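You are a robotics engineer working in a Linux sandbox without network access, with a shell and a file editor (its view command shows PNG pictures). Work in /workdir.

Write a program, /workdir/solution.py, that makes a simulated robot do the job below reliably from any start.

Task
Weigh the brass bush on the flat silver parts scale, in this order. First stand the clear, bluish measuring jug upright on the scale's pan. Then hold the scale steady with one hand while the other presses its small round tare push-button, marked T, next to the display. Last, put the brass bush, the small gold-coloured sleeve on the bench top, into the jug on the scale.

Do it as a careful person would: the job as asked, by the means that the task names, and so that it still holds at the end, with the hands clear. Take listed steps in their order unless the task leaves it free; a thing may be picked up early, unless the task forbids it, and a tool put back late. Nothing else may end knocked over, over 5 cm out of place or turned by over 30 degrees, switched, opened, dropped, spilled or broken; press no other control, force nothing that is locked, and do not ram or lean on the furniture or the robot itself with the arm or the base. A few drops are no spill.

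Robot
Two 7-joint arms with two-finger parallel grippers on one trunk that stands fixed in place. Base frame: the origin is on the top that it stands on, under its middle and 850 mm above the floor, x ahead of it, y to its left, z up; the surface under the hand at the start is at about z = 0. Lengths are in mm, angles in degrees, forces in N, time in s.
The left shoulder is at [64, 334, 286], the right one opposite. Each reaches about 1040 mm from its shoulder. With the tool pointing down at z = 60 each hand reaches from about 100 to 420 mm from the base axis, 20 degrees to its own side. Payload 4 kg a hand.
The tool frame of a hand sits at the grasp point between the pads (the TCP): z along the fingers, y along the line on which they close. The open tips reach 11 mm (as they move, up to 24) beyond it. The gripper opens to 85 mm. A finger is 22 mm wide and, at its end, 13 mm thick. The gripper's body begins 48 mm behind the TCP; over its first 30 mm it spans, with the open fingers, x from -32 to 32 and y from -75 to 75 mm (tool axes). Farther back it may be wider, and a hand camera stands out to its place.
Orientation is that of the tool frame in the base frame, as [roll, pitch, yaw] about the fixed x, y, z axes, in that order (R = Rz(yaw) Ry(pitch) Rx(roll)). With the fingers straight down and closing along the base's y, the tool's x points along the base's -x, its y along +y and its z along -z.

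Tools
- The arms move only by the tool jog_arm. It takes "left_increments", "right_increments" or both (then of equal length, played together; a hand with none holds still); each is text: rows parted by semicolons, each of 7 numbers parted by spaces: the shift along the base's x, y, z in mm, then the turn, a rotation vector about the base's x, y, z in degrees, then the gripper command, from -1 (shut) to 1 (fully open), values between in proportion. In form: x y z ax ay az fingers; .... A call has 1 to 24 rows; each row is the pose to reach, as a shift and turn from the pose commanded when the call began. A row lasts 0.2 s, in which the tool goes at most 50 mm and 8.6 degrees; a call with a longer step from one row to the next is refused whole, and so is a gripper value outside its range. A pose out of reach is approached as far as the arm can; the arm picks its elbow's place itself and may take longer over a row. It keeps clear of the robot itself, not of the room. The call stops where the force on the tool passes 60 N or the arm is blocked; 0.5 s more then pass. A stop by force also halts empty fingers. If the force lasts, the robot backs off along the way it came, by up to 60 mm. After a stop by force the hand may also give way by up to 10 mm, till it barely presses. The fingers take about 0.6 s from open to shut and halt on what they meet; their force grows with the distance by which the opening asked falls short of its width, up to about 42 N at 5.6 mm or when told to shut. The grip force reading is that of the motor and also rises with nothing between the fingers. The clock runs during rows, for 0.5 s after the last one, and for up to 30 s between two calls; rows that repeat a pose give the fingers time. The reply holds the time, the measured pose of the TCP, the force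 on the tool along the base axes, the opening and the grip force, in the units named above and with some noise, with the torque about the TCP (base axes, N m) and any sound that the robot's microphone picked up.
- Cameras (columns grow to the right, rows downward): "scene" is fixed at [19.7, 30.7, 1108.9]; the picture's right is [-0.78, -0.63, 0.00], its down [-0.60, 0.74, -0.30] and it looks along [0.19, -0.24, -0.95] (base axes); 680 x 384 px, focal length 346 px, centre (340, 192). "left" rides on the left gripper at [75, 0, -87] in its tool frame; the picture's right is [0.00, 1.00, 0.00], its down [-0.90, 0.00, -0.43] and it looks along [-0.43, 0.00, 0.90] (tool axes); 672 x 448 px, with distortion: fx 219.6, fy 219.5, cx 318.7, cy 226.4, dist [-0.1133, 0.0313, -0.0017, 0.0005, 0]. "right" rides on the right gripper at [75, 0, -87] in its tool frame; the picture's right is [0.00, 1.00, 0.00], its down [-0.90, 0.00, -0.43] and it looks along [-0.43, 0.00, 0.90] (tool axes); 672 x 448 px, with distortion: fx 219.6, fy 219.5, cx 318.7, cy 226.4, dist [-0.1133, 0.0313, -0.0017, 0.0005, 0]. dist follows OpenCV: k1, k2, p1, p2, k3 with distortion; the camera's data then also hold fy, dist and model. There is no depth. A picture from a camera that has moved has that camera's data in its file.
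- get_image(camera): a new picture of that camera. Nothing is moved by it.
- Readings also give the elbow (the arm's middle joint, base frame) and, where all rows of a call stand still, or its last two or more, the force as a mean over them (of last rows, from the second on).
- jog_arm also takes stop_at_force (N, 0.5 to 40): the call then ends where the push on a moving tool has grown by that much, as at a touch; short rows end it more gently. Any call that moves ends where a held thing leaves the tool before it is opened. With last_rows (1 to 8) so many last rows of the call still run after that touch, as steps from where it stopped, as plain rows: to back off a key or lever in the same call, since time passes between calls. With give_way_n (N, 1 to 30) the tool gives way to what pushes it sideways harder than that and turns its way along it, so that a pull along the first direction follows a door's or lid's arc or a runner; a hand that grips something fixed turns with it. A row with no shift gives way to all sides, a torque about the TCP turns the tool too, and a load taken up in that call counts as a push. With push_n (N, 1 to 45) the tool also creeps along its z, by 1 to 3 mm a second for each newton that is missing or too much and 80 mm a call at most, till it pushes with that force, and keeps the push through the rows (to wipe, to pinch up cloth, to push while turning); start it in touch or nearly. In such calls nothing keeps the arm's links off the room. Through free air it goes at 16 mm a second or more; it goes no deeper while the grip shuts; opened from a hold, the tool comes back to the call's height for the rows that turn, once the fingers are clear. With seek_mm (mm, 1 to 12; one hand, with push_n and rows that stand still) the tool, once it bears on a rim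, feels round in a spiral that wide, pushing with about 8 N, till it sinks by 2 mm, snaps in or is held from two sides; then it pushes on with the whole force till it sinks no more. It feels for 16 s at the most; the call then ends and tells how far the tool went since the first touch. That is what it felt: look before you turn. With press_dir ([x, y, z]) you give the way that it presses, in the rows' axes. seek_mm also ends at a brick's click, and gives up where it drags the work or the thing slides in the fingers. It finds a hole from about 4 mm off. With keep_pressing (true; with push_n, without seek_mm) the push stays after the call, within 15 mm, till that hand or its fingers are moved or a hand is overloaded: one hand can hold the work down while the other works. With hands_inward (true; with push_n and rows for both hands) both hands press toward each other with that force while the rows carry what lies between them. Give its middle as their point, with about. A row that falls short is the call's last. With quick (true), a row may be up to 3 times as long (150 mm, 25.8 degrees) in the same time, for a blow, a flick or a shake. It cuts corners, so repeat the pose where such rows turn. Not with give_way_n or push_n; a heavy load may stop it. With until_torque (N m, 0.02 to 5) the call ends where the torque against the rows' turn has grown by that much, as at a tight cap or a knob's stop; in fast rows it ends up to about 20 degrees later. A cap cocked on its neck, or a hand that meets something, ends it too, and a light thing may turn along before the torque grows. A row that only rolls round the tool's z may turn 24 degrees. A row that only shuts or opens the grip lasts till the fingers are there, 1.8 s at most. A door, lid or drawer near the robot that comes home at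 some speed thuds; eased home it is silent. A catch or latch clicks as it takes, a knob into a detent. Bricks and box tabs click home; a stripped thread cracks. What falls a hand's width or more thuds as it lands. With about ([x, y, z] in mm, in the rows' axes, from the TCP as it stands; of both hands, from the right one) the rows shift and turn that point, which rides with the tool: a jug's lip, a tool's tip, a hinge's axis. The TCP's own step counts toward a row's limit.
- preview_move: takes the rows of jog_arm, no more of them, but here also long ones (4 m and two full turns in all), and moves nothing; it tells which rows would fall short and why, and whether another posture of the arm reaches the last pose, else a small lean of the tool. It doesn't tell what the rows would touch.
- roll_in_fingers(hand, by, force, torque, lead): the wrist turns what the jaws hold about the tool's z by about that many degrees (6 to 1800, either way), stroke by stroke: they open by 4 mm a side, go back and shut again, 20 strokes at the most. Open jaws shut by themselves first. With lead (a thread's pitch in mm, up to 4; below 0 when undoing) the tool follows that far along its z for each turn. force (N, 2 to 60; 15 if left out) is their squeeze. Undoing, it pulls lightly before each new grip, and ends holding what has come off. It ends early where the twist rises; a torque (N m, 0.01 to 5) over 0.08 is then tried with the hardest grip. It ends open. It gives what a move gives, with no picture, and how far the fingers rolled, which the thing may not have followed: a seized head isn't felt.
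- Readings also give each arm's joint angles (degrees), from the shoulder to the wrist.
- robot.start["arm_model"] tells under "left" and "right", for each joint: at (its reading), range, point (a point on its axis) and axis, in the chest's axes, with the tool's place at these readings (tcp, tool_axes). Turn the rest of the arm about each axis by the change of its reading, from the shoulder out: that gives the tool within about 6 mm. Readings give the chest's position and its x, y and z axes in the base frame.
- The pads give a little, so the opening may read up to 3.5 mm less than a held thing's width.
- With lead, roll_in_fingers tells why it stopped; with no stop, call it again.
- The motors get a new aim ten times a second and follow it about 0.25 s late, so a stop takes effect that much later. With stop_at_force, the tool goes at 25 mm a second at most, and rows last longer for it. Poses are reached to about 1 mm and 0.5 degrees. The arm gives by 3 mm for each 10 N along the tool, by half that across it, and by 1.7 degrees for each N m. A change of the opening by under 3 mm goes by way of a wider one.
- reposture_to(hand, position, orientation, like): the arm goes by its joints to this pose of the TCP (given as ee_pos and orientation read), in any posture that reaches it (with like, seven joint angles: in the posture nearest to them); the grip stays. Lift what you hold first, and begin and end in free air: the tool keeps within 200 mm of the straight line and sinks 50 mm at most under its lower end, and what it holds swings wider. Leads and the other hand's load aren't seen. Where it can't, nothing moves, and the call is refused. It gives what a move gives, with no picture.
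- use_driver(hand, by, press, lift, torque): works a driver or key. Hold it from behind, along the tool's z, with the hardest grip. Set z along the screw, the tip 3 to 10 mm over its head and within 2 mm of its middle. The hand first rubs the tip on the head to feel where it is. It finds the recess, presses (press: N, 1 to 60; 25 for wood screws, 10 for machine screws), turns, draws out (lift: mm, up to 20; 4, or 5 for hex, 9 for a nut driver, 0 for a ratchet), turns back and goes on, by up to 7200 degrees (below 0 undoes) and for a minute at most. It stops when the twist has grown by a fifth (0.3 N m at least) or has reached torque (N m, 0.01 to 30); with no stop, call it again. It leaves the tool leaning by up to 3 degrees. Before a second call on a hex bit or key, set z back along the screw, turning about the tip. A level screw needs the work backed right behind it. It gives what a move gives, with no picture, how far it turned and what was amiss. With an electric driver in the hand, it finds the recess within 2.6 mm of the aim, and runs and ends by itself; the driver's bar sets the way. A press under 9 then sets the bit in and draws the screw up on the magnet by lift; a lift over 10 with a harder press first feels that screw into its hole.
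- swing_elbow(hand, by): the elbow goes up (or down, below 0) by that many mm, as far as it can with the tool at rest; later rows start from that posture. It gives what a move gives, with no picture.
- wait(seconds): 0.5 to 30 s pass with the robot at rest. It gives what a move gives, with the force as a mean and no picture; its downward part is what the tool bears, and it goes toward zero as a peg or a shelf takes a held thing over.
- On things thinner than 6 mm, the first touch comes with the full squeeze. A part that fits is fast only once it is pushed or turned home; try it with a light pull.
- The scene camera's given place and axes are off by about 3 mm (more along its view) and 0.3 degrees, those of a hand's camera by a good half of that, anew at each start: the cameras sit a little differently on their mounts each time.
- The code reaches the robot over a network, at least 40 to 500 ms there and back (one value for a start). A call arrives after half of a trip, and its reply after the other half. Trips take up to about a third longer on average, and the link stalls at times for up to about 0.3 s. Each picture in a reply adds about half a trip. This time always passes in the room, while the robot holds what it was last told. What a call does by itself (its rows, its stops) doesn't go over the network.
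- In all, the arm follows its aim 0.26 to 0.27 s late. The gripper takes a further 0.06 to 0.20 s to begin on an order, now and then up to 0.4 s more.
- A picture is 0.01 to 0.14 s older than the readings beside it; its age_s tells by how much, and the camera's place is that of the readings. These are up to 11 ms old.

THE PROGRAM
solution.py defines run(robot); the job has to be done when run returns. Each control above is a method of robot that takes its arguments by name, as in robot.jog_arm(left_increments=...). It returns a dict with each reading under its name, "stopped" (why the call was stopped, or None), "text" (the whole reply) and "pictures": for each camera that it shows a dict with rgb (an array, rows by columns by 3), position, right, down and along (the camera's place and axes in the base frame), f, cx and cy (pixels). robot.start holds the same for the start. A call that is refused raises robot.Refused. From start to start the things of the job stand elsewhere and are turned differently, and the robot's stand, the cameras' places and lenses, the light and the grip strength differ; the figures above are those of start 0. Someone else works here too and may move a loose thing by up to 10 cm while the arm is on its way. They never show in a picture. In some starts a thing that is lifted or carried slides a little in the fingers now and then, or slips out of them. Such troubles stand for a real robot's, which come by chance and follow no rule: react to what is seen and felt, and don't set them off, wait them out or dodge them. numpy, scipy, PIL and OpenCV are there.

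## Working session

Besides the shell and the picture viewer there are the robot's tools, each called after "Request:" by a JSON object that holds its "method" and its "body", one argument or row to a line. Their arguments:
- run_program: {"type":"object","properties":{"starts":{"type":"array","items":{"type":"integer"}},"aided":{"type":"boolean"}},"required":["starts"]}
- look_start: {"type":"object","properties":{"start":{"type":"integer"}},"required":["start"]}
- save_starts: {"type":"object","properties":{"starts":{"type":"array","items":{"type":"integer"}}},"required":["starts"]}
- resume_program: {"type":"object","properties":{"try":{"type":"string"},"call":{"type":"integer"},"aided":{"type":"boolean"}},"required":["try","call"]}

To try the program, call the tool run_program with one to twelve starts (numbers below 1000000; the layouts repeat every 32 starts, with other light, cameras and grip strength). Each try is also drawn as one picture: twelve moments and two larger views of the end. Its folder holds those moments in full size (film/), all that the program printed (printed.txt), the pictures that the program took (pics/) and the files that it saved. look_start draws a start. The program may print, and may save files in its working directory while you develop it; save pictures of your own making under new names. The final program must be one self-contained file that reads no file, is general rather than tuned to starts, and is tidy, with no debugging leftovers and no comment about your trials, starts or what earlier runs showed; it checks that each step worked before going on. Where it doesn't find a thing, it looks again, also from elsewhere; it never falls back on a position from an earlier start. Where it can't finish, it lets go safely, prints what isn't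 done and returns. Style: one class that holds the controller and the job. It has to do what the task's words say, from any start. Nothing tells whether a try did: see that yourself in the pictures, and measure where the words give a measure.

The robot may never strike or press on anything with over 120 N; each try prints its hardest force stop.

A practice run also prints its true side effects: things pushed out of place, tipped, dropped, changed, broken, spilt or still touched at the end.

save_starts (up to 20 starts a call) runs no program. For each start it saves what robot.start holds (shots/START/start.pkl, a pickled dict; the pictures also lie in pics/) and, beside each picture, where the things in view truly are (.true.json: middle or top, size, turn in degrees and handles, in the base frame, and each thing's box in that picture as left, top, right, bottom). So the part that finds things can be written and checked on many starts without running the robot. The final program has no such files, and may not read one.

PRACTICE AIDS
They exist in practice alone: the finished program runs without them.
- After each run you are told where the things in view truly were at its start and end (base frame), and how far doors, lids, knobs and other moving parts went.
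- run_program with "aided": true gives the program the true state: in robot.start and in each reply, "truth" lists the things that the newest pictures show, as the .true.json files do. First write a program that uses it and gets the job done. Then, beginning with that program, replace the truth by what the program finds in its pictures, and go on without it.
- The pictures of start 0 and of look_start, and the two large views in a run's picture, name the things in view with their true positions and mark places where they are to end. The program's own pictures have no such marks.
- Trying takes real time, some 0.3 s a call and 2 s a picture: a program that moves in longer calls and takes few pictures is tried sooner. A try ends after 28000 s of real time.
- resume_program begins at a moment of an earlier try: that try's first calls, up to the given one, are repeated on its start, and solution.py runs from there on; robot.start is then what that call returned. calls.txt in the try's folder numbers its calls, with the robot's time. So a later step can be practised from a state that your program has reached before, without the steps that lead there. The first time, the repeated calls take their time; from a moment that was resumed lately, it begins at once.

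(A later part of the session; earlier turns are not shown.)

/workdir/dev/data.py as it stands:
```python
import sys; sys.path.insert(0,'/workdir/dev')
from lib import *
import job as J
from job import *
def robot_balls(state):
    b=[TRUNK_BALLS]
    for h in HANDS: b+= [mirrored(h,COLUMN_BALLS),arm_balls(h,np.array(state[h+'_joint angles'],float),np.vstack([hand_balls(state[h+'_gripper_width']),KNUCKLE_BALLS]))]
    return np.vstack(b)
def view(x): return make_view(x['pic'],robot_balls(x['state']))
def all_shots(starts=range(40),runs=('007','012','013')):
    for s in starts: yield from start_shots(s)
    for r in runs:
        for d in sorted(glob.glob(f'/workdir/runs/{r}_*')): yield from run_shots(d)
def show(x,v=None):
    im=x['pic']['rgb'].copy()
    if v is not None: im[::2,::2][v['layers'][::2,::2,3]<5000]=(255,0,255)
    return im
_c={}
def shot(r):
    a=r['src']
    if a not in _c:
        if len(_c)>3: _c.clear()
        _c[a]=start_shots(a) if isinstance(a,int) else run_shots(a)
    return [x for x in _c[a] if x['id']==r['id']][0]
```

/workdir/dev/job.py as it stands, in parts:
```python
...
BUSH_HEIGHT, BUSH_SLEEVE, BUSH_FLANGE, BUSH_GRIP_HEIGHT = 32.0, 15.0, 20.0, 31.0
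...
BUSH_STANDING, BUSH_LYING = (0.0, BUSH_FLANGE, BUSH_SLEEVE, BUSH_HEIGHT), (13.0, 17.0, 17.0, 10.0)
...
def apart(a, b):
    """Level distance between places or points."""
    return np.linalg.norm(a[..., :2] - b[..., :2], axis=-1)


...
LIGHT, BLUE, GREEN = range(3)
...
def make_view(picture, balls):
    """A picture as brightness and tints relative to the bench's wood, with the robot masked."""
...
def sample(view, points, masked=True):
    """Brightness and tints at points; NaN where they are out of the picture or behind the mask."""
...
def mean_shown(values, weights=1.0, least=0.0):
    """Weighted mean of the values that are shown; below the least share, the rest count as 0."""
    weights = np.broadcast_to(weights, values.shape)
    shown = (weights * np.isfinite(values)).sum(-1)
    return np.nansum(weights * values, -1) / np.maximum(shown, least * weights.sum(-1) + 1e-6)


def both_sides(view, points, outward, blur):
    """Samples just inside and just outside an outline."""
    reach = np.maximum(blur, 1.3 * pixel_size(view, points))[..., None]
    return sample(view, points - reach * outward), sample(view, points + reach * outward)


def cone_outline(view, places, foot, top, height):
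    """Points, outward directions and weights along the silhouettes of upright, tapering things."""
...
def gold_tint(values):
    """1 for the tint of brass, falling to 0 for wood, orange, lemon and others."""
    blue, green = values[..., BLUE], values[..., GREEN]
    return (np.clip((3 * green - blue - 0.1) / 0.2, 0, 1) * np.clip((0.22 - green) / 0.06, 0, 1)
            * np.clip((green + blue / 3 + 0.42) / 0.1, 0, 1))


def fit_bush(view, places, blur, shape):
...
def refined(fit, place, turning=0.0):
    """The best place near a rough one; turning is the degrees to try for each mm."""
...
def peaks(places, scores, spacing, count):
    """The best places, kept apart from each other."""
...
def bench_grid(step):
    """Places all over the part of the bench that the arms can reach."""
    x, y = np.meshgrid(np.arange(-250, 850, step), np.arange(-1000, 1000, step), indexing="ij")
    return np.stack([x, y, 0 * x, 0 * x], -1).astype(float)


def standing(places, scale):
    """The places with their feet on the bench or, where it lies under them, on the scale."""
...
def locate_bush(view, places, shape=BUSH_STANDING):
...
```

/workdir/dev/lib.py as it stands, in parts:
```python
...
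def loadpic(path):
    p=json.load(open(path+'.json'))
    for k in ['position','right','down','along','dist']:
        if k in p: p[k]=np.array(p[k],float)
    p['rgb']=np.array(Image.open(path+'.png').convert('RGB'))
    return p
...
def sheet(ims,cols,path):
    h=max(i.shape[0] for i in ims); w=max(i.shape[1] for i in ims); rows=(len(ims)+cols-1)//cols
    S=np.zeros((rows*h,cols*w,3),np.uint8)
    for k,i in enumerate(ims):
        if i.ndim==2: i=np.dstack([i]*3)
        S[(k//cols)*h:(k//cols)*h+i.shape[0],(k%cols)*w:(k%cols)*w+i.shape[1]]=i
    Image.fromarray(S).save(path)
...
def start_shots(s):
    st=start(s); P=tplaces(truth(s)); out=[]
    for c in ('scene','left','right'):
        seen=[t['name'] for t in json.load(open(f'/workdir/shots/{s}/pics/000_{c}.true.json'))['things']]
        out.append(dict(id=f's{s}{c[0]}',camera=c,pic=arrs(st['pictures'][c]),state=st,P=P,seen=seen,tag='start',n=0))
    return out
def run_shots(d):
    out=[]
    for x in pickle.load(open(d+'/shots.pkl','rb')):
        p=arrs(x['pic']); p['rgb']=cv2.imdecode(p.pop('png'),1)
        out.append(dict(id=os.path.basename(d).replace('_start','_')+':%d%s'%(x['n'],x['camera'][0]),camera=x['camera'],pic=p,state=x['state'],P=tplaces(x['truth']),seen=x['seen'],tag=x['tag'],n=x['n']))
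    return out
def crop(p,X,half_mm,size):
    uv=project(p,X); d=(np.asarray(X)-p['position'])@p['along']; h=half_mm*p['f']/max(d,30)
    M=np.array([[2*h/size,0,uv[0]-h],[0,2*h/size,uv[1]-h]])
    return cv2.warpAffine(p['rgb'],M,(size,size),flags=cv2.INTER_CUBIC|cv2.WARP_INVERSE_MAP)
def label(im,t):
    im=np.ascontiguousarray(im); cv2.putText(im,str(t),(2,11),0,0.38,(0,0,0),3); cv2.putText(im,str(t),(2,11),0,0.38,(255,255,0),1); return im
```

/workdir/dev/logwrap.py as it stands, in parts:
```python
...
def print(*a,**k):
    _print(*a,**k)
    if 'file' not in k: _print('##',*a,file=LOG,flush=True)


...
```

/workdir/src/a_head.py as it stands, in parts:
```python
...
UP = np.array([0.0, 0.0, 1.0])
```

View /workdir/dev/a.png

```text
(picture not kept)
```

```bash
cd /workdir; cat src/c_things.py src/d_vision.py
```

```text
# ---------------------------------------------------------------- the things of the job
# A thing's place is x, y, z of the middle of its foot and its yaw.
SCALE_HALF, SCALE_CORNER, SCALE_TOP = np.array([85.0, 110.0]), 18.0, 18.0
PAN = np.array([0.0, 18.0, SCALE_TOP])
BUTTON, BUTTON_RADIUS = np.array([54.7, -86.2, 21.0]), 9.0
DISPLAY, DISPLAY_HALF = np.array([0.0, -86.0, SCALE_TOP]), np.array([30.0, 12.0])
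# A hold must stay off the pan, or its force is tared too: beside the display or on the rear rim.
HOLD_SPOTS = np.array([[-62, -87, SCALE_TOP], *([x, 104, SCALE_TOP] for x in (-52, 0, 52))])

# The jug's yaw points along its handle; the spout is opposite.
JUG_HEIGHT, JUG_RIM, JUG_FOOT, JUG_SPOUT = 145.0, 60.0, 49.0, 72.0
JUG_WEIGHT, PINCH_DEPTH = 1.6, 33.0
JUG_SLOPE = np.degrees(np.arctan((JUG_RIM - JUG_FOOT) / JUG_HEIGHT))
JUG_BALLS = np.array(
    [[*(JUG_FOOT + z / 13 - 25) * heading(angle)[:2], z, 29]
     for z in (22, 70, 120) for angle in range(0, 360, 60)]
    + [[-52, 0, 130, 22], [80, 0, 118, 22], [93, 0, 85, 18], [93, 0, 50, 18]])
HANDLE_LINE = np.array([[x, 0.0, z] for x, z in (
    (68, 125), (76, 125), (84, 124), (92, 120), (96, 108), (96, 92), (96, 76), (95, 58))])

BUSH_HEIGHT, BUSH_SLEEVE, BUSH_FLANGE, BUSH_GRIP_HEIGHT = 32.0, 15.0, 20.0, 31.0
# Cones with about the bush's silhouette: height of the foot, radius there and at the top, length.
BUSH_STANDING, BUSH_LYING = (0.0, BUSH_FLANGE, BUSH_SLEEVE, BUSH_HEIGHT), (13.0, 17.0, 17.0, 10.0)

# Upright cones that enclose a thing: x, y, top, radius there and taper, in its own frame.
POSTS = {"jug": np.array([[0, 0, JUG_HEIGHT, 61, 0.075], [74, 0, 134, 13, 0], [92, 0, 132, 13, 0],
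                          [-58, 0, JUG_HEIGHT, 15, 0.3]]),
         "bush": np.array([[0, 0, BUSH_HEIGHT, BUSH_FLANGE, 0]])}
HELD_BALLS = {"jug": JUG_BALLS, "bush": np.array([[0, 0, BUSH_HEIGHT / 2, 25.0]])}
FOOTPRINTS = {"scale": 130.0, "jug": 100.0, "bush": 35.0}

# Cells of the space over the bench, up to the height that other things on it may have.
CLUTTER_TOP, CELL = 290.0, 20.0
CELLS = np.stack(np.mgrid[-400:900:CELL, -1000:1000:CELL, 30:CLUTTER_TOP:CELL], -1)
SEARCH_POINTS = np.array([[250, -180, 0], [250, 180, 0], [220, -560, 0], [220, 560, 0],
                          [500, -250, 0], [500, 250, 0], [-100, -560, 0], [-100, 560, 0]], float)


def on_thing(place, offset):
    """Base-frame points from points in a thing's own frame."""
    return place[..., :3] + apply(turn(2, place[..., 3]), np.asarray(offset, float))


def within_thing(place, point):
    """Points in a thing's own frame from base-frame points."""
    return (point - place[:3]) @ turn(2, place[3])


def apart(a, b):
    """Level distance between places or points."""
    return np.linalg.norm(a[..., :2] - b[..., :2], axis=-1)


def post_gaps(balls, posts):
    """Distance from each ball to the nearest upright cone."""
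    above = balls[..., None, 2] - posts[:, 2]
    aside = apart(balls[..., None, :], posts) - posts[:, 3] - posts[:, 4] * np.minimum(above, 0)
    return np.hypot(np.maximum(aside, 0), np.maximum(above, 0)).min(-1) - balls[..., 3]


def scale_gaps(balls, scale):
    """Level distance to the scale from each ball that reaches below its top."""
    beyond = np.abs(within_thing(scale, balls[..., :3])[..., :2]) - SCALE_HALF + SCALE_CORNER
    gap = np.linalg.norm(np.maximum(beyond, 0), axis=-1) - SCALE_CORNER - balls[..., 3]
    return np.where(balls[..., 2] - balls[..., 3] < SCALE_TOP, gap, np.inf)


def pinch_pose(jug, grasp):
    """Tool poses that pinch the jug's wall; a grasp is angle from the handle, side and lean.

    The pinch is as deep as the palm allows, so that the pads keep a sliding jug upright.
    """
    angle, side, lean = grasp
    outward = jug[..., 3] + angle
    depth = np.expand_dims(PINCH_DEPTH - (lean / 7) ** 2, -1)
    wall = (JUG_RIM - 2 - depth / 13) * heading(outward) + (JUG_HEIGHT - depth) * UP
    return make_pose(jug[..., :3] + wall, outward + 90 * side, JUG_SLOPE * side, lean)


def bush_pose(bush, grasp):
    """Tool poses that grip the bush; a grasp is yaw, lean and how far a leaning hand stays back."""
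    yaw, lean, setback = grasp
    behind = heading(yaw) * np.expand_dims(setback * np.sin(np.radians(lean)), -1)
    return make_pose(bush[:3] + BUSH_GRIP_HEIGHT * UP - behind, yaw, 0.0, lean)


def touch_pose(point, yaw, lean):
    """Tool poses that put the lowest edge of the shut fingertips on a point."""
    pose = make_pose(point, yaw, 0.0, lean)
    edge = np.stack(np.broadcast_arrays(-TIP_HALF_WIDTH * np.sign(lean), 0.0, TIP_REACH), -1)
    pose[..., :3] -= apply(pose_axes(pose), edge)
    return pose


def shortfall(value, enough):
    """0 where a value is large enough, rising to 1 as it falls to zero."""
    return np.maximum(1 - value / enough, 0) ** 2


def ranked(cost):
    """Indices of the finite costs, cheapest first."""
    return np.argsort(cost)[:np.isfinite(cost).sum()]


# ---------------------------------------------------------------- pictures
LIGHT, BLUE, GREEN = range(3)


def project(view, points):
    """Pixel column and row of points; far outside the picture for those behind the camera."""
    local = (points - view["position"]) @ view["axes"]
    depth = np.maximum(local[..., 2], 0.2 * np.abs(local[..., :2]).max(-1) + 1e-6)
    x, y = local[..., 0] / depth, local[..., 1] / depth
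    k1, k2, p1, p2, k3 = view["dist"]
    r2 = np.minimum(x * x + y * y, 5.0)
    gain = 1 + r2 * (k1 + r2 * (k2 + r2 * k3))
    bent = np.stack([x * gain + 2 * p1 * x * y + p2 * (r2 + 2 * x * x),
                     y * gain + 2 * p2 * x * y + p1 * (r2 + 2 * y * y)], -1)
    return bent * view["focal"] + view["centre"]


def make_view(picture, balls):
    """A picture as brightness and tints relative to the bench's wood, with the robot masked."""
    dist = picture.get("dist")
    view = {"position": np.array(picture["position"], float),
            "axes": np.array([picture[axis] for axis in ("right", "down", "along")], float).T,
            "focal": np.array([picture["f"], picture.get("fy") or picture["f"]]),
            "centre": np.array([picture["cx"], picture["cy"]]),
            "dist": np.zeros(5) if dist is None else np.array(dist, float)}
    rgb = cv2.GaussianBlur(np.asarray(picture["rgb"], np.float32), (0, 0), 0.6)
    red, green, blue = np.moveaxis(np.log(rgb + 8), -1, 0)
    layers = np.dstack([(red + green) / 2, blue - red, green - (2 * red + blue) / 3])
    brown = (np.abs(layers[..., BLUE] + 0.8) < 0.5) & (np.abs(layers[..., GREEN]) < 0.15)
    layers -= np.median(layers[brown] if brown.sum() > 500 else layers.reshape(-1, 3), axis=0)

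    robot = np.full(rgb.shape[:2], 1e4, np.float32)
    rays = balls[:, :3] - view["position"]
    ranges = np.linalg.norm(rays, axis=-1)
    for k in np.argsort(-ranges):
        radius, along = balls[k, 3], rays[k] / ranges[k]
        if ranges[k] > radius + 10 and along @ view["axes"][:, 2] > 0.1:
            side = unit(np.cross(along, view["axes"][:, 0]))
            ring = heading(np.arange(0, 360, 20)) @ [side, np.cross(along, side), along]
            spread = radius / np.sqrt(1 - (radius / ranges[k]) ** 2)
            outline = project(view, balls[k, :3] + spread * ring)
            cv2.fillPoly(robot, [outline.round().astype(np.int32)], float(ranges[k] - radius))
    view["layers"] = np.dstack([layers, robot]).astype(np.float32)
    return view


def sample(view, points, masked=True):
    """Brightness and tints at points; NaN where they are out of the picture or behind the mask."""
    pixels = project(view, points).reshape(-1, 2).astype(np.float32)
    rows = np.resize(pixels, (len(pixels) // 256 + 1, 256, 2))
    values = cv2.remap(view["layers"], rows, None, cv2.INTER_LINEAR).reshape(-1, 4)
    values = values[:len(pixels)].reshape(points.shape[:-1] + (4,))
    inside = ((pixels > 0) & (pixels < np.array(view["layers"].shape[1::-1]) - 1)).all(-1)
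    shown = inside.reshape(points.shape[:-1])
    if masked:
        shown &= values[..., 3] > np.linalg.norm(points - view["position"], axis=-1)
    return np.where(shown[..., None], values[..., :3], np.nan)


def pixel_size(view, points):
    return np.linalg.norm(points - view["position"], axis=-1) / view["focal"][0]


def mean_shown(values, weights=1.0, least=0.0):
    """Weighted mean of the values that are shown; below the least share, the rest count as 0."""
    weights = np.broadcast_to(weights, values.shape)
    shown = (weights * np.isfinite(values)).sum(-1)
    return np.nansum(weights * values, -1) / np.maximum(shown, least * weights.sum(-1) + 1e-6)


def both_sides(view, points, outward, blur):
    """Samples just inside and just outside an outline."""
    reach = np.maximum(blur, 1.3 * pixel_size(view, points))[..., None]
    return sample(view, points - reach * outward), sample(view, points + reach * outward)


def cone_outline(view, places, foot, top, height):
    """Points, outward directions and weights along the silhouettes of upright, tapering things."""
    toward = view["position"] - places[:, :3]
    ratio = (foot + (top - foot) * toward[:, 2:] / height) / apart(toward, np.zeros(2))[:, None]
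    half = np.degrees(np.arccos(np.clip(ratio, -1, 1)))
    arc, side = np.linspace(-1, 1, 20), np.array([0.2, 0.4, 0.6, 0.8])
    angles = bearing(toward)[:, None] + np.hstack(
        [half * arc, half + 0 * side, 180 + (180 - half) * arc, -half + 0 * side])
    level = np.concatenate([0 * arc, side, 1 + 0 * arc, side[::-1]])[:, None]
    outward = heading(angles)
    points = places[:, None, :3] + (foot + (top - foot) * level) * outward + height * level * UP
    rays = unit(points - view["position"])
    weights = np.linalg.norm(np.roll(rays, 1, 1) - np.roll(rays, -1, 1), axis=-1)
    weights *= np.where(level[:, 0] < 1, ratio < 1, 1) * np.where(level[:, 0] > 0, ratio > -1, 1)
    return points, outward, weights


def rounded_outline(middle, half, corner, count):
    """Points and outward directions along a level rectangle with round corners."""
    points = np.append(half, 0) * heading(np.linspace(0, 360, count, endpoint=False)) * 1.5
    core = np.append(half - corner, 0)
    nearest = np.clip(points, -core, core)
    outward = unit(points - nearest)
    return middle + nearest + corner * outward, outward


def fit_scale(view, places, blur):
    """How well the scale's plate explains the picture at each place, 1 at best."""
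    points, outward = rounded_outline(SCALE_TOP * UP, SCALE_HALF, SCALE_CORNER, 48)
    inner, outer = both_sides(view, on_thing(places[:, None], points),
                              apply(turn(2, places[:, None, 3]), outward), blur)
    edge = np.tanh((inner - outer)[..., BLUE] / 0.2)
    edge[(inner[..., BLUE] > 0.6) & (inner[..., LIGHT] < 0.4)] = 0
    edge[(inner[..., BLUE] > 0.5) & (outer[..., BLUE] > 0.55)] = np.nan
    return mean_shown(np.maximum(edge, -0.1), least=0.4)


def silver_share(view, place):
    """How much of the scale's top looks like silver, or like the jug in front of it."""
    x, y = combinations(range(-75, 76, 15), range(-100, 101, 20))
    values = sample(view, on_thing(place, np.c_[x, y, SCALE_TOP + 0 * x]))
    silver = (np.abs(values[:, BLUE] - 0.45) < 0.3) & (values[:, LIGHT] > -0.7)
    return mean_shown(np.maximum(silver, jug_tint(values)))


def fit_controls(view, places, blur):
    """How well the scale's greenish display and dark button show at each place."""
    display = rounded_outline(DISPLAY, DISPLAY_HALF, 2.0, 20)
    button = rounded_outline(BUTTON, np.full(2, BUTTON_RADIUS), BUTTON_RADIUS, 12)
    fit = 0
    for (points, outward), contrast in ((display, [0, 0, 1 / 0.06]), (button, [-1 / 0.5, 0, 0])):
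        inner, outer = both_sides(view, on_thing(places[:, None], points),
                                  apply(turn(2, places[:, None, 3]), outward), min(blur, 3))
        fit = fit + mean_shown(np.tanh((inner - outer) @ contrast), least=0.8) / 2
    return fit


def jug_tint(values):
    """1 for the tint of the jug, falling to 0 for others."""
    return np.exp(-((values[..., BLUE] - 0.76) / 0.24) ** 4 - ((values[..., GREEN] - 0.1) / 0.06) ** 4
                  - (values[..., LIGHT] / 0.55) ** 4)


def fit_jug(view, places, blur, spout=JUG_SPOUT - JUG_RIM):
    points, outward, weights = cone_outline(view, places, JUG_FOOT, JUG_RIM, JUG_HEIGHT)
    beside = np.abs(wrap(bearing(outward) - places[:, 3:] - 180))
    level = (points[..., 2] - places[:, 2:3]) / JUG_HEIGHT
    points += (spout * shortfall(beside, 48) * level ** 6)[..., None] * outward
    inner, outer = both_sides(view, points, outward, blur)
    edge = np.tanh(np.abs(inner - outer)[..., BLUE] / 0.25) * (1 - jug_tint(outer) / 2)
    body = jug_tint(sample(view, points - 12 * outward))
    return mean_shown(edge * body, weights, least=0.5)


def fit_handle(view, places):
    """How well the jug's handle and spout show at each place."""
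    points = on_thing(places[:, None], HANDLE_LINE)
    along = apply(turn(2, places[:, None, 3]), np.gradient(HANDLE_LINE, axis=0))
    across = 16 * unit(np.cross(along, points - view["position"]))
    left, middle, right = (sample(view, points + k * across)[..., BLUE] for k in (-1, 0, 1))
    ridge = np.tanh((middle - np.maximum(left, right)) / 0.15)
    spout = sample(view, on_thing(places, [-JUG_SPOUT + 6, 0, JUG_HEIGHT - 2]))
    return (np.nan_to_num(np.maximum(ridge, 0), nan=0.25).mean(-1)
            + 0.15 * np.nan_to_num(jug_tint(spout), nan=0.5))


def gold_tint(values):
    """1 for the tint of brass, falling to 0 for wood, orange, lemon and others."""
    blue, green = values[..., BLUE], values[..., GREEN]
    return (np.clip((3 * green - blue - 0.1) / 0.2, 0, 1) * np.clip((0.22 - green) / 0.06, 0, 1)
            * np.clip((green + blue / 3 + 0.42) / 0.1, 0, 1))


def fit_bush(view, places, blur, shape):
    points, outward, weights = cone_outline(view, places + [0, 0, shape[0], 0], *shape[1:])
    inner, outer = both_sides(view, points, outward, max(blur, 2))
    step = inner - outer
    edge = np.tanh(np.hypot(np.maximum(3 * step[..., GREEN] - step[..., BLUE], 0) / 0.3,
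                            step[..., LIGHT] / 0.8))
    body = np.fmax(gold_tint(inner), gold_tint(sample(view, points - 8 * outward)))
    around = sample(view, points + 12 * outward)
    around = np.maximum(gold_tint(around), np.clip(-around[..., BLUE] / 0.4 - 0.5, 0, 1))
    lemon = np.clip((sample(view, points - 6 * outward)[..., GREEN] - 0.2) / 0.06, 0, 1)
    return (mean_shown(edge * body, weights, least=0.6) * (1 - mean_shown(around, weights))
            * (1 - mean_shown(lemon, weights)) ** 2)


def refined(fit, place, turning=0.0):
    """The best place near a rough one; turning is the degrees to try for each mm."""
    x, y, yaw = combinations((0, -1, 1), (0, -1, 1), (0, -turning, turning) if turning else (0,))
    for step in (6.0, 3.0, 1.5, 0.7):
        for _ in range(4):
            trials = place + step * np.c_[x, y, 0 * x, yaw]
            best = fit(trials, step).argmax()
            place = trials[best]
            if not best:
                break
    return place


def peaks(places, scores, spacing, count):
    """The best places, kept apart from each other."""
    chosen, scores = [], scores.copy()
    while len(chosen) < count and len(scores) and scores.max() > 0.1:
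        chosen.append(places[scores.argmax()])
        scores[apart(places, chosen[-1]) < spacing] = 0
    return chosen


def bench_grid(step):
    """Places all over the part of the bench that the arms can reach."""
    x, y = np.meshgrid(np.arange(-250, 850, step), np.arange(-1000, 1000, step), indexing="ij")
    return np.stack([x, y, 0 * x, 0 * x], -1).astype(float)


def standing(places, scale):
    """The places with their feet on the bench or, where it lies under them, on the scale."""
    places = places * [1, 1, 0, 1]
    if scale is not None:
        over = (np.abs(within_thing(scale, places[..., :3])[..., :2]) < SCALE_HALF).all(-1)
        places[..., 2] = SCALE_TOP * over
    return places


def alike(places, known, distance, degrees=180.0):
    """Whether places lie near a known one, if there is one."""
    if known is None:
        return np.zeros(places.shape[:-1], bool)
    return (apart(places, known) < distance) & (np.abs(wrap(places[..., 3] - known[3])) <= degrees)


def best_of(candidates):
    """The place of the highest score, or None."""
    return max(candidates, key=lambda candidate: candidate[0], default=(0, None))[1]


def aligned_scale(view, place):
    return refined(lambda places, blur: fit_scale(view, places, blur)
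                   + fit_controls(view, places, blur) / 2, place, 0.6)


def rough_scales(view):
    """Places where a silver plate of the scale's size may lie."""
    step = 6.0
    grid = bench_grid(step)
    values = sample(view, grid[..., :3] + SCALE_TOP * UP)
    silver = np.clip(values[..., BLUE] / 0.15 - 1.6, -1, 1)
    silver[jug_tint(values) > 0.5] = 0
    silver = np.nan_to_num(silver).astype(np.float32)
    cells = step * np.dstack([*np.mgrid[-27:28, -27:28], np.zeros((55, 55))])
    yaws, responses = np.arange(0.0, 180.0, 10.0), []
    for yaw in yaws:
        outside = (np.abs(cells @ turn(2, yaw))[..., :2] - SCALE_HALF).max(-1)
        band = (np.abs(outside) < 22) * -np.sign(outside)
        responses.append(cv2.filter2D(silver, -1, band / np.abs(band).sum(),
                                      borderType=cv2.BORDER_CONSTANT))
    grid[..., 3] = yaws[np.argmax(responses, 0)]
    return peaks(grid.reshape(-1, 4), np.max(responses, 0).ravel(), 45, 6)


def locate_scale(view, places):
    """The scale's place; its controls must show unless it lies about as it was last seen."""
    known, found = places.get("scale"), []
    for place in rough_scales(view) + ([] if known is None else [known]):
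        place = refined(lambda some, blur: fit_scale(view, some, blur), place, 0.6)
        ends = place + np.array([[0, 0, 0, 0], [0, 0, 0, 180]])
        proof = fit_controls(view, ends, 3) + 0.3 * alike(ends, known, 130, 20)
        place = aligned_scale(view, ends[proof.argmax()])
        fit, controls = fit_scale(view, place[None], 3)[0], fit_controls(view, place[None], 2)[0]
        unmoved = alike(place, known, 20, 8)
        if (fit > 0.55 and silver_share(view, place) > 0.6
                and (controls > 0.3 or alike(place, known, 130, 20))):
            found.append((fit + max(controls, 0) + 0.08 * unmoved,
                          place if controls > 0.3 or unmoved else None))
    return best_of(found)


def locate_jug(view, places):
    """The upright jug's place; its handle must show unless it stands near where it was."""
    known, scale, found = places.get("jug"), places.get("scale"), []
    if view["position"][2] < (SCALE_TOP if known is None else known[2]) + JUG_HEIGHT + 48:
        return None
    grid = standing(bench_grid(9.0).reshape(-1, 4), scale)
    tint = jug_tint(sample(view, grid[:, None, :3] + np.outer([20, 55, 90, 125], UP)))
    grid = grid[mean_shown(tint, least=0.25) > 0.5]
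    for place in peaks(grid, fit_jug(view, grid, 7, 0), 40, 3) + ([] if known is None else [known]):
        for spout in (0, JUG_SPOUT - JUG_RIM):
            place = standing(refined(
                lambda some, blur: fit_jug(view, standing(some, scale), blur, spout), place), scale)
            turned = np.c_[np.tile(place[:3], (120, 1)), np.arange(-180, 180, 3)]
            score = fit_handle(view, turned) + fit_jug(view, turned, 2)
            if alike(place, known, 130):
                score += 0.4 * shortfall(np.abs(wrap(turned[:, 3] - known[3])), 60) ** 0.5
            place = turned[ndimage.gaussian_filter1d(score, 1.5, mode="wrap").argmax()]
        fit, handle = fit_jug(view, place[None], 4)[0], fit_handle(view, place[None])[0]
        if (fit > 0.5 and alike(place, known, 20)
                or fit > 0.62 and (handle > 0.5 or alike(place, known, 130))):
            found.append((fit + 0.05 * alike(place, known, 20), place))
    return best_of(found)


def locate_bush(view, places, shape=BUSH_STANDING):
    known, scale, found = places.get("bush"), places.get("scale"), []
    grid = standing(bench_grid(5.0), scale)
    tint = np.nan_to_num(gold_tint(sample(view, grid[..., :3] + BUSH_HEIGHT / 2 * UP)))
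    grid = grid[ndimage.uniform_filter(tint, 5) > 0.25]
    for place in peaks(grid, fit_bush(view, grid, 4, shape), 25, 4):
        place = standing(refined(
            lambda some, blur: fit_bush(view, standing(some, scale), blur, shape), place), scale)
        score = fit_bush(view, place[None], 4, shape)[0] + 0.1 * alike(place, known, 130)
        if score > 0.65:
            found.append((score, place))
    return best_of(found)


def centred_on_gold(view, place):
    """The place moved to the middle of the gold patch around it, if that is as large as the bush."""
    x, y = combinations(range(-40, 41, 2), range(-40, 41, 2))
    for _ in range(2):
        points = place[:3] + np.c_[x, y, BUSH_LYING[0] + BUSH_LYING[3] / 2 + 0 * x]
        gold = gold_tint(sample(view, points, masked=False)) > 0.7
        if 4 * gold.sum() > 2 * BUSH_SLEEVE * BUSH_HEIGHT:
            pixels = gold / pixel_size(view, points) ** 3
            place = place + [np.average(x, weights=pixels), np.average(y, weights=pixels), 0, 0]
    return place


def locate_handled_bush(view, places):
    """Once lifted, the bush may also lie on its side; that counts from above, near where it was."""
    place, eye = locate_bush(view, places), view["position"]
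    if place is None:
        place = locate_bush(view, places, BUSH_LYING)
        if place is None or not alike(place, places.get("bush"), 300) or apart(place, eye) > eye[2]:
            return None
    upright = fit_bush(view, place[None], 4, BUSH_STANDING)[0] > 0.9
    return place if upright else centred_on_gold(view, place)


LOCATORS = {"scale": locate_scale, "jug": locate_jug, "bush": locate_bush}


def read_display(view, scale):
    """True if the display shows a single digit, False if it shows more, None if it is illegible."""
    place = aligned_scale(view, scale)
    x, y = np.meshgrid(np.arange(-26.0, 27), np.arange(-7.0, 8))
    values = sample(view, on_thing(place, DISPLAY + np.dstack([x, y, 0 * x])))
    if np.isnan(values).any() or fit_controls(view, place[None], 2)[0] < 0.3:
        return None
    ink = np.percentile(values[..., LIGHT], 85) - np.sort(values[..., LIGHT], 0)[:5].mean(0)
    digit, unit_sign = ink[14:25].max(), ink[29:40].max()
    sides = np.array([ink[1:9].max(), ink[-9:-1].max()]) / max(min(digit, unit_sign), 1e-3)
    if min(digit, unit_sign) < 0.15:
        return None
    return True if sides.max() < 0.35 else False if sides.min() > 0.5 else None


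def carve(view):
    """The cells through which a picture shows bare wood, and those where it shows other things."""
    eye = view["position"]
    below = eye[2] - CELLS[..., 2:]
    bench = eye + (CELLS - eye) * eye[2] / np.maximum(below, 40)
    values = sample(view, bench[..., None, :] + 8 * heading([0, 120, 240]))
    shown = np.isfinite(values).all((-1, -2)) & (below[..., 0] > 40)
    wood = (np.abs(values) < [0.7, 0.2, 0.05]).all((-1, -2))
    return shown & wood, shown & ~wood
```

```bash
cd /workdir/dev; ls; sed -n 1,60p disp2.py; cat ../runs/065_start5144/pics/112_right.json
```

```text
a.png
b.png
bushonly.py
clut.py
cmp5.py
col.py
data.py
disp.py
disp2.py
e1.log
e1.pkl
e2.log
e2.pkl
ev.py
ev2.py
ev2_bush.pkl
ev2_jug.pkl
ev2_scale.pkl
ev3.py
ev_bush.pkl
ev_jug.pkl
ev_scale.pkl
exp2.py
exp3.py
exp4.py
exp5.py
exp6.py
exp7.py
exp_base.py
fake.py
fake2.py
fake3.py
fake4.py
final_a.py
final_b.py
final_c.py
final_d.py
final_e.py
frames.pkl
inject.py
inject2.py
inject3.py
jl.py
job.py
jugonly.py
k.py
lb1.py
lb2.py
lb3.py
lb4.py
lg.sh
lib.py
logrun.py
logwrap.py
o1
o2
o4.txt
probe.py
probe2.py
rep.py
rep2.py
rep3.py
sheet0.png
sheet1.png
sheet2.png
sheet3.png
short.py
slips.py
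stub.py
summ.py
t1.py
t10.py
t11.py
t12.py
t13.py
t14.py
t15.py
t16.py
t2.py
t3.py
t4.py
t5.py
t6.py
t7.py
t8.py
t9.py
trunk.py
trunk2.py
vl.py
"""disp2.py RUNPREFIX start:x,y,yaw ...  -> dev/a.png: display after the tare and at the end"""
from data import *
pre=sys.argv[1]; ims=[]
far=np.array([[0,0,-5000,1.]])
def cropd(path,p,tag):
    pic=loadpic(path); v=make_view(pic,far)
    q=aligned_scale(v,p); sc=fit_controls(v,q[None],2)[0]
    if not alike(q,p,12,6): q=p; sc=-1
    a=np.mgrid[20:-20:-0.5,-40:40:0.5]
    X=on_thing(q,DISPLAY+np.dstack([a[1],a[0],0*a[0]]))
    uv=J.project(v,X).astype(np.float32); rgb=cv2.remap(pic['rgb'],uv,None,cv2.INTER_CUBIC)
    area=np.linalg.norm(uv[0,0]-uv[0,-1])*np.linalg.norm(uv[0,0]-uv[-1,0])
    return max(sc,0)*min(area,3000)**0.5,label(rgb,tag+' '+os.path.basename(path)[:5])
for arg in sys.argv[2:]:
    s,r=arg.split(':'); x,y,yaw=map(float,r.split(',')); p=np.array([x,y,0,yaw])
    d=f'/workdir/runs/{pre}_start{s}'
    calls=[l.split()[-1] for l in open(d+'/calls.txt')]
    pics=sorted(f[:-4] for f in glob.glob(d+'/pics/*.png') if not os.path.basename(f).startswith('000'))
    w=max(i for i,c in enumerate(calls) if c=='wait'); k=calls[:w].count('get_image')
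    n=next(i for i in range(k,len(pics)) if pics[i].endswith('scene'))
    ims.append(max((cropd(f,p,s+' tare') for f in pics[k:n+3]),key=lambda c:c[0])[1])
    film=sorted(glob.glob(d+'/film/*.png'))[-1]
    ends=sorted((cropd(f,p,s+' end') for f in pics[-3:]),key=lambda c:-c[0])
    ims.append(ends[0][1])
    pic=loadpic(d+'/pics/000_scene'); im=np.array(Image.open(film).convert('RGB')); pic['rgb']=cv2.resize(im,pic['rgb'].shape[1::-1])
    v=make_view(pic,far); q=aligned_scale(v,p); a=np.mgrid[20:-20:-0.5,-40:40:0.5]
    X=on_thing(q if alike(q,p,12,6) else p,DISPLAY+np.dstack([a[1],a[0],0*a[0]]))
    ims.append(label(cv2.remap(pic['rgb'],J.project(v,X).astype(np.float32),None,cv2.INTER_CUBIC),s+' film end'))
sheet(ims,9,'/workdir/dev/a.png')
{"position": [263.8, 334.0, 140.6], "right": [-0.8662, 0.4998, 0.0006], "down": [0.3241, 0.5609, 0.7618], "along": [0.3803, 0.66, -0.6478], "f": 219.6, "cx": 318.7, "cy": 226.4, "fy": 219.5, "dist": [-0.1133, 0.0313, -0.0017, 0.0005, 0], "model": "radial", "age_s": 0.036}
```

```bash
cd /workdir/dev; cat data.py; echo ------; cat ev3.py; echo -----; cat ev2.py; echo ----; cat lib.py | head -50; ls ../shots | wc -l; ls ../runs | wc -l; nproc
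```

```text
import sys; sys.path.insert(0,'/workdir/dev')
from lib import *
import job as J
from job import *
def robot_balls(state):
    b=[TRUNK_BALLS]
    for h in HANDS: b+= [mirrored(h,COLUMN_BALLS),arm_balls(h,np.array(state[h+'_joint angles'],float),np.vstack([hand_balls(state[h+'_gripper_width']),KNUCKLE_BALLS]))]
    return np.vstack(b)
def view(x): return make_view(x['pic'],robot_balls(x['state']))
def all_shots(starts=range(40),runs=('007','012','013')):
    for s in starts: yield from start_shots(s)
    for r in runs:
        for d in sorted(glob.glob(f'/workdir/runs/{r}_*')): yield from run_shots(d)
def show(x,v=None):
    im=x['pic']['rgb'].copy()
    if v is not None: im[::2,::2][v['layers'][::2,::2,3]<5000]=(255,0,255)
    return im
_c={}
def shot(r):
    a=r['src']
    if a not in _c:
        if len(_c)>3: _c.clear()
        _c[a]=start_shots(a) if isinstance(a,int) else run_shots(a)
    return [x for x in _c[a] if x['id']==r['id']][0]
------
"""no-prior false positives and prior-shifted detection; ev3.py OUT RUNGLOB..."""
from data import *
out=[]
for a in sys.argv[2:]:
    srcs=[int(a[1:])] if a[0]=='s' else sorted(glob.glob('/workdir/runs/'+a))
    for d in srcs:
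        for x in (start_shots(d) if isinstance(d,int) else run_shots(d)):
            v=view(x); P=x['P']; eye=v['position']
            for n,f in LOCATORS.items():
                p=f(v,{'scale':P['scale']} if n!='scale' and 'scale' in P else {})
                if p is not None and n in P:
                    out.append(dict(src=d,id=x['id'],name=n,err=float(apart(p,P[n])),ratio=float(apart(p,eye)/eye[2]),p=p,true=P[n],tag=x['tag']))
            pickle.dump(out,open(sys.argv[1],'wb'))
-----
from data import *
from multiprocessing import Pool
what=sys.argv[1].split(',')
def job(a):
    out=[]; rng=np.random.default_rng(1)
    for x in (start_shots(a) if isinstance(a,int) else run_shots(a)):
        v=view(x); P=x['P']
        for n in what:
            if n not in P or P[n][2]>25: continue
            for mode in ('none','same','moved'):
                if mode!='none' and x['camera']!='scene' and x['tag']=='parked': continue
                K={} if n=='scale' or 'scale' not in P else {'scale':P['scale']}
                if mode=='same': K[n]=P[n]+[*(rng.uniform(0,10)*heading(rng.uniform(0,360))),rng.uniform(-3,3)]
                if mode=='moved': K[n]=P[n]+[*(rng.uniform(40,100)*heading(rng.uniform(0,360))),rng.uniform(-10,10)]
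                f=LOCATORS[n](v,K)
                out.append(dict(id=x['id'],src=a,tag=x['tag'],cam=x['camera'],name=n,mode=mode,P=P[n],K=K.get(n),f=f,dist=np.linalg.norm(v['position']-P[n][:3])))
    return out
if __name__=='__main__':
    runs=sys.argv[2].split(',') if len(sys.argv)>2 else ['007','012','013']
    A=(list(range(32)) if len(sys.argv)<=2 else [])+[d for r in runs for d in sorted(glob.glob(f'/workdir/runs/{r}_*'))]
    R=sum(Pool(2).map(job,A,1),[])
    for n in what: pickle.dump([r for r in R if r['name']==n],open(f'/workdir/dev/ev2_{n}.pkl','wb'))
----
import json,pickle,numpy as np,cv2
from PIL import Image
def loadpic(path):
    p=json.load(open(path+'.json'))
    for k in ['position','right','down','along','dist']:
        if k in p: p[k]=np.array(p[k],float)
    p['rgb']=np.array(Image.open(path+'.png').convert('RGB'))
    return p
def project(p,X):
    d=np.asarray(X,float)-p['position']
    z=np.maximum(d@p['along'],1e-3); x=d@p['right']/z; y=d@p['down']/z
    if p.get('dist') is not None:
        k1,k2,p1,p2,k3=p['dist']; r2=x*x+y*y; g=1+r2*(k1+r2*(k2+r2*k3))
        x,y=x*g+2*p1*x*y+p2*(r2+2*x*x), y*g+p1*(r2+2*y*y)+2*p2*x*y
    return np.stack([p['f']*x+p['cx'],p.get('fy',p['f'])*y+p['cy']],-1)
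def rect(p,o,u,v,nu,nv,step):
    a=(np.arange(nu)-(nu-1)/2)*step; b=(np.arange(nv)-(nv-1)/2)*step
    X=np.array(o,float)+a[None,:,None]*np.array(u,float)+b[:,None,None]*np.array(v,float)
    uv=project(p,X).astype(np.float32)
    return cv2.remap(p['rgb'],uv[...,0],uv[...,1],cv2.INTER_CUBIC)
def truth(s):
    T={}
    for c in ['scene','left','right']:
        for t in json.load(open(f'/workdir/shots/{s}/pics/000_{c}.true.json'))['things']: T.setdefault(t['name'],t)
    return T
def start(s): return pickle.load(open(f'/workdir/shots/{s}/start.pkl','rb'))
def grid(im,step,every=20):
    im=im.copy(); h,w=im.shape[:2]
    for k in range(-20,21):
        x=int(round((w-1)/2+k*every/step)); y=int(round((h-1)/2+k*every/step))
        c=(255,0,0) if k==0 else (0,255,0)
        if 0<=x<w: im[::3,x]=c
        if 0<=y<h: im[y,::3]=c
    return im
def sheet(ims,cols,path):
    h=max(i.shape[0] for i in ims); w=max(i.shape[1] for i in ims); rows=(len(ims)+cols-1)//cols
    S=np.zeros((rows*h,cols*w,3),np.uint8)
    for k,i in enumerate(ims):
        if i.ndim==2: i=np.dstack([i]*3)
        S[(k//cols)*h:(k//cols)*h+i.shape[0],(k%cols)*w:(k%cols)*w+i.shape[1]]=i
    Image.fromarray(S).save(path)
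import glob,os
def tplaces(T):
    P={}
    if 'parts scale' in T: t=T['parts scale']; P['scale']=np.array([*t['centre'][:2],0,t['yaw']],float)
    if 'brass bush' in T: t=T['brass bush']; P['bush']=np.array([*t['centre'][:2],t['foot_top_z'][0],t['tilt']],float)
    if 'measuring jug' in T:
        t=T['measuring jug']; a=np.radians(t['yaw']); P['jug']=np.array([t['centre'][0]-14.5*np.cos(a),t['centre'][1]-14.5*np.sin(a),t['foot_top_z'][0],t['yaw']],float)
    return P
def arrs(p):
40
233
2
```

```bash
cd /workdir/dev; sed -n 50,120p lib.py; cat > t17.py <<'E'
from data import *
far=np.array([[0,0,-5000,1.]])
d='/workdir/runs/065_start5144/pics/'
def terms(view,place,shape=BUSH_STANDING,blur=4):
    places=place[None]
    points, outward, weights = cone_outline(view, places + [0, 0, shape[0], 0], *shape[1:])
    inner, outer = both_sides(view, points, outward, max(blur, 2))
    step = inner - outer
    edge = np.tanh(np.hypot(np.maximum(3 * step[..., GREEN] - step[..., BLUE], 0) / 0.3, step[..., LIGHT] / 0.8))
    body = np.fmax(gold_tint(inner), gold_tint(sample(view, points - 8 * outward)))
    around = sample(view, points + 12 * outward)
    g=gold_tint(around); o=np.clip(-around[..., BLUE] / 0.4 - 0.5, 0, 1)
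    lemon = np.clip((sample(view, points - 6 * outward)[..., GREEN] - 0.2) / 0.06, 0, 1)
    return [round(float(mean_shown(a,weights)[0]),2) for a in (edge,body,edge*body,g,o,lemon)]
v=make_view(loadpic(d+'214_right'),far); p=locate_bush(v,{}); print(p)
for n in ['106_right','112_right','118_right','124_left','130_right','134_right','150_right','154_right','174_right','193_right','208_right','212_right','214_right']:
    v=make_view(loadpic(d+n),far)
    q=refined(lambda s,b: fit_bush(v,s,b,BUSH_STANDING),p)
    print(n,np.round(q-p,1)[:2],round(fit_bush(v,q[None],4,BUSH_STANDING)[0],2),'edge,body,prod,gold,orange,lemon',terms(v,q),terms(v,p), locate_bush(v,{'bush':p}))
E
OMP_NUM_THREADS=1 python3 t17.py
```

```text
def arrs(p):
    p=dict(p)
    for k in ['position','right','down','along','dist']:
        if p.get(k) is not None: p[k]=np.array(p[k],float)
    return p
def start_shots(s):
    st=start(s); P=tplaces(truth(s)); out=[]
    for c in ('scene','left','right'):
        seen=[t['name'] for t in json.load(open(f'/workdir/shots/{s}/pics/000_{c}.true.json'))['things']]
        out.append(dict(id=f's{s}{c[0]}',camera=c,pic=arrs(st['pictures'][c]),state=st,P=P,seen=seen,tag='start',n=0))
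    return out
def run_shots(d):
    out=[]
    for x in pickle.load(open(d+'/shots.pkl','rb')):
        p=arrs(x['pic']); p['rgb']=cv2.imdecode(p.pop('png'),1)
        out.append(dict(id=os.path.basename(d).replace('_start','_')+':%d%s'%(x['n'],x['camera'][0]),camera=x['camera'],pic=p,state=x['state'],P=tplaces(x['truth']),seen=x['seen'],tag=x['tag'],n=x['n']))
    return out
def crop(p,X,half_mm,size):
    uv=project(p,X); d=(np.asarray(X)-p['position'])@p['along']; h=half_mm*p['f']/max(d,30)
    M=np.array([[2*h/size,0,uv[0]-h],[0,2*h/size,uv[1]-h]])
    return cv2.warpAffine(p['rgb'],M,(size,size),flags=cv2.INTER_CUBIC|cv2.WARP_INVERSE_MAP)
def label(im,t):
    im=np.ascontiguousarray(im); cv2.putText(im,str(t),(2,11),0,0.38,(0,0,0),3); cv2.putText(im,str(t),(2,11),0,0.38,(255,255,0),1); return im
[314. 426.   0.   0.]
106_right [3.  0.7] 0.48 edge,body,prod,gold,orange,lemon [0.81, 0.61, 0.6, 0.0, 0.19, 0.0] [0.87, 0.59, 0.57, 0.0, 0.16, 0.0] None
112_right [3.  0.8] 0.45 edge,body,prod,gold,orange,lemon [0.78, 0.61, 0.6, 0.0, 0.24, 0.0] [0.87, 0.57, 0.55, 0.01, 0.24, 0.0] None
118_right [3.  0.8] 0.45 edge,body,prod,gold,orange,lemon [0.79, 0.62, 0.6, 0.0, 0.24, 0.0] [0.88, 0.61, 0.59, 0.0, 0.24, 0.0] None
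124_left [ 2.3 -3.7] 0.79 edge,body,prod,gold,orange,lemon [0.89, 1.0, 0.89, 0.01, 0.11, 0.0] [0.78, 1.0, 0.78, 0.02, 0.17, 0.0] [316.7 422.6   0.    0. ]
130_right [ 0.7 -2.1] 0.67 edge,body,prod,gold,orange,lemon [0.87, 0.93, 0.81, 0.01, 0.18, 0.0] [0.81, 0.88, 0.74, 0.0, 0.19, 0.0] [315.  424.2   0.    0. ]
134_right [2.3 1.5] 0.45 edge,body,prod,gold,orange,lemon [0.79, 0.65, 0.61, 0.02, 0.26, 0.0] [0.83, 0.66, 0.61, 0.02, 0.24, 0.0] None
150_right [ 3. -3.] 0.61 edge,body,prod,gold,orange,lemon [0.84, 0.89, 0.74, 0.01, 0.18, 0.0] [0.81, 0.79, 0.66, 0.01, 0.2, 0.0] [317.2 422.8   0.    0. ]
154_right [2.3 1.5] 0.45 edge,body,prod,gold,orange,lemon [0.82, 0.62, 0.6, 0.01, 0.26, 0.0] [0.85, 0.64, 0.61, 0.0, 0.24, 0.0] None
174_right [1.5 0.8] 0.51 edge,body,prod,gold,orange,lemon [0.79, 0.75, 0.69, 0.0, 0.25, 0.0] [0.82, 0.77, 0.69, 0.0, 0.23, 0.0] None
193_right [0.8 1.5] 0.53 edge,body,prod,gold,orange,lemon [0.82, 0.77, 0.71, 0.0, 0.25, 0.0] [0.83, 0.77, 0.7, 0.03, 0.23, 0.0] None
208_right [2.3 3.7] 0.7 edge,body,prod,gold,orange,lemon [0.86, 1.0, 0.86, 0.01, 0.19, 0.0] [0.87, 1.0, 0.87, 0.02, 0.14, 0.0] [313.4 422.8   0.    0. ]
212_right [-0.8 -0.8] 0.9 edge,body,prod,gold,orange,lemon [0.95, 1.0, 0.95, 0.0, 0.05, 0.0] [0.97, 1.0, 0.97, 0.0, 0.11, 0.0] [313.5 425.    0.    0. ]
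214_right [0. 0.] 0.91 edge,body,prod,gold,orange,lemon [0.97, 1.0, 0.97, 0.0, 0.06, 0.0] [0.97, 1.0, 0.97, 0.0, 0.06, 0.0] [314. 426.   0.   0.]
```

```bash
cd /workdir; ls -d runs/*/shots.pkl | sed 's/_start.*//' | uniq -c; ls -ld --time-style=full-iso runs/06[345]_* | awk '{print $7,$9}' | cut -c1-8,19- | sed -n '1p;12p;13p;20p;21p;32p'; du -sh runs; df -h /workdir | tail -1
```

```text
      3 runs/007
      8 runs/012
     11 runs/013
      1 runs/014
      1 runs/015
      3 runs/016
     12 runs/017
     12 runs/018
      5 runs/021
      6 runs/022
      1 runs/026
     10 runs/034
      8 runs/035
      2 runs/037
      1 runs/040
      8 runs/042
      1 runs/043
      1 runs/044
      1 runs/045
      1 runs/046
      5 runs/047
      1 runs/049
      1 runs/052
      1 runs/054
      1 runs/056
      1 runs/057
      1 runs/059
18:07:15 runs/063_start4107
18:23:03 runs/064_start4118
18:21:16 runs/064_start4119
18:27:42 runs/064_start4126
18:21:54 runs/064_start4127
18:38:19 runs/065_start5150
2.6G	runs
/dev/vda        252G  4.1G   78G   6% /
```

```bash
cd /workdir/dev; cat > ev4.py <<'E'
"""all bush candidates with their raw scores; ev4.py OUT RUNGLOB..."""
from data import *
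out=[]
for a in sys.argv[2:]:
    srcs=[int(a[1:])] if a[0]=='s' else sorted(glob.glob('/workdir/runs/'+a))
    for d in srcs:
        if not isinstance(d,int) and not os.path.exists(d+'/shots.pkl'): continue
        for x in (start_shots(d) if isinstance(d,int) else run_shots(d)):
            v=view(x); P=x['P']; eye=v['position']; scale=P.get('scale')
            if 'bush' not in P: continue
            grid = standing(bench_grid(5.0), scale)
            tint = np.nan_to_num(gold_tint(sample(v, grid[..., :3] + BUSH_HEIGHT / 2 * UP)))
            grid = grid[ndimage.uniform_filter(tint, 5) > 0.25]
            for shape in (BUSH_STANDING,BUSH_LYING):
              for place in peaks(grid, fit_bush(v, grid, 4, shape), 25, 4):
                place = standing(refined(lambda some, blur: fit_bush(v, standing(some, scale), blur, shape), place), scale)
                sc=fit_bush(v, place[None], 4, shape)[0]
                if sc>0.3:
                    out.append(dict(src=d,id=x['id'],cam=x['camera'],lying=shape is BUSH_LYING,score=sc,err=float(apart(place,P['bush'])),p=place,true=P['bush'],dist=float(np.linalg.norm(place[:3]-eye)),tag=x['tag'],im=crop(x['pic'],place[:3]+[0,0,16],50,96)))
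        pickle.dump(out,open(sys.argv[1],'wb'))
E
echo ok
```

```text
ok
```

```bash
cd /workdir/dev; export OMP_NUM_THREADS=1 OPENBLAS_NUM_THREADS=1; (time python3 ev4.py c1.pkl $(for i in $(seq 0 31); do echo s$i; done) '007_*' '012_*' '013_*' '017_*' '021_*' '022_*') > c1.log 2>&1 & (time python3 ev4.py c2.pkl '018_*' '034_*' '035_*' '037_*' '04*' '05*') > c2.log 2>&1; wait; cat c1.log c2.log
```

```text
Still running in the background as job /tmp/bash_jobs.1000/4b33fd4a312c (pid 4257).
```

```bash
cd /workdir/dev; cat c1.log c2.log; cat > t18.py <<'E'
from data import *
R=pickle.load(open('c1.pkl','rb'))+pickle.load(open('c2.pkl','rb'))
S=[r for r in R if not r['lying']]
print(len(R),len(S))
for lo,hi in ((0.3,0.35),(0.35,0.4),(0.4,0.45),(0.45,0.5),(0.5,0.55),(0.55,0.65),(0.65,1.1)):
    T=[r for r in S if lo<=r['score']<hi]
    print(lo,hi,'true',sum(r['err']<12 for r in T),'near',sum(12<=r['err']<40 for r in T),'false',sum(r['err']>=40 for r in T),'| close cam: true',sum(r['err']<12 and r['dist']<300 for r in T),'near',sum(12<=r['err']<40 and r['dist']<300 for r in T),'false',sum(r['err']>=40 and r['dist']<300 for r in T))
F=sorted([r for r in S if r['err']>=40 and r['score']>0.4],key=lambda r:-r['score'])
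ims=[label(r['im'],'%.2f %d %s'%(r['score'],r['dist'],'H' if r['true'][2]>25 else '')) for r in F[::max(1,len(F)//160)]]
sheet(ims,16,'a.png')
E
python3 t18.py
```

```text
real	5m57.356s
user	5m31.421s
sys	0m4.702s

real	9m44.090s
user	9m14.072s
sys	0m5.145s
8987 4174
0.3 0.35 true 11 near 77 false 254 | close cam: true 1 near 58 false 5
0.35 0.4 true 11 near 67 false 132 | close cam: true 0 near 41 false 11
0.4 0.45 true 18 near 78 false 40 | close cam: true 0 near 25 false 2
0.45 0.5 true 11 near 69 false 20 | close cam: true 1 near 4 false 2
0.5 0.55 true 25 near 7 false 9 | close cam: true 4 near 0 false 3
0.55 0.65 true 62 near 4 false 24 | close cam: true 9 near 3 false 1
0.65 1.1 true 3071 near 179 false 5 | close cam: true 965 near 36 false 2
```

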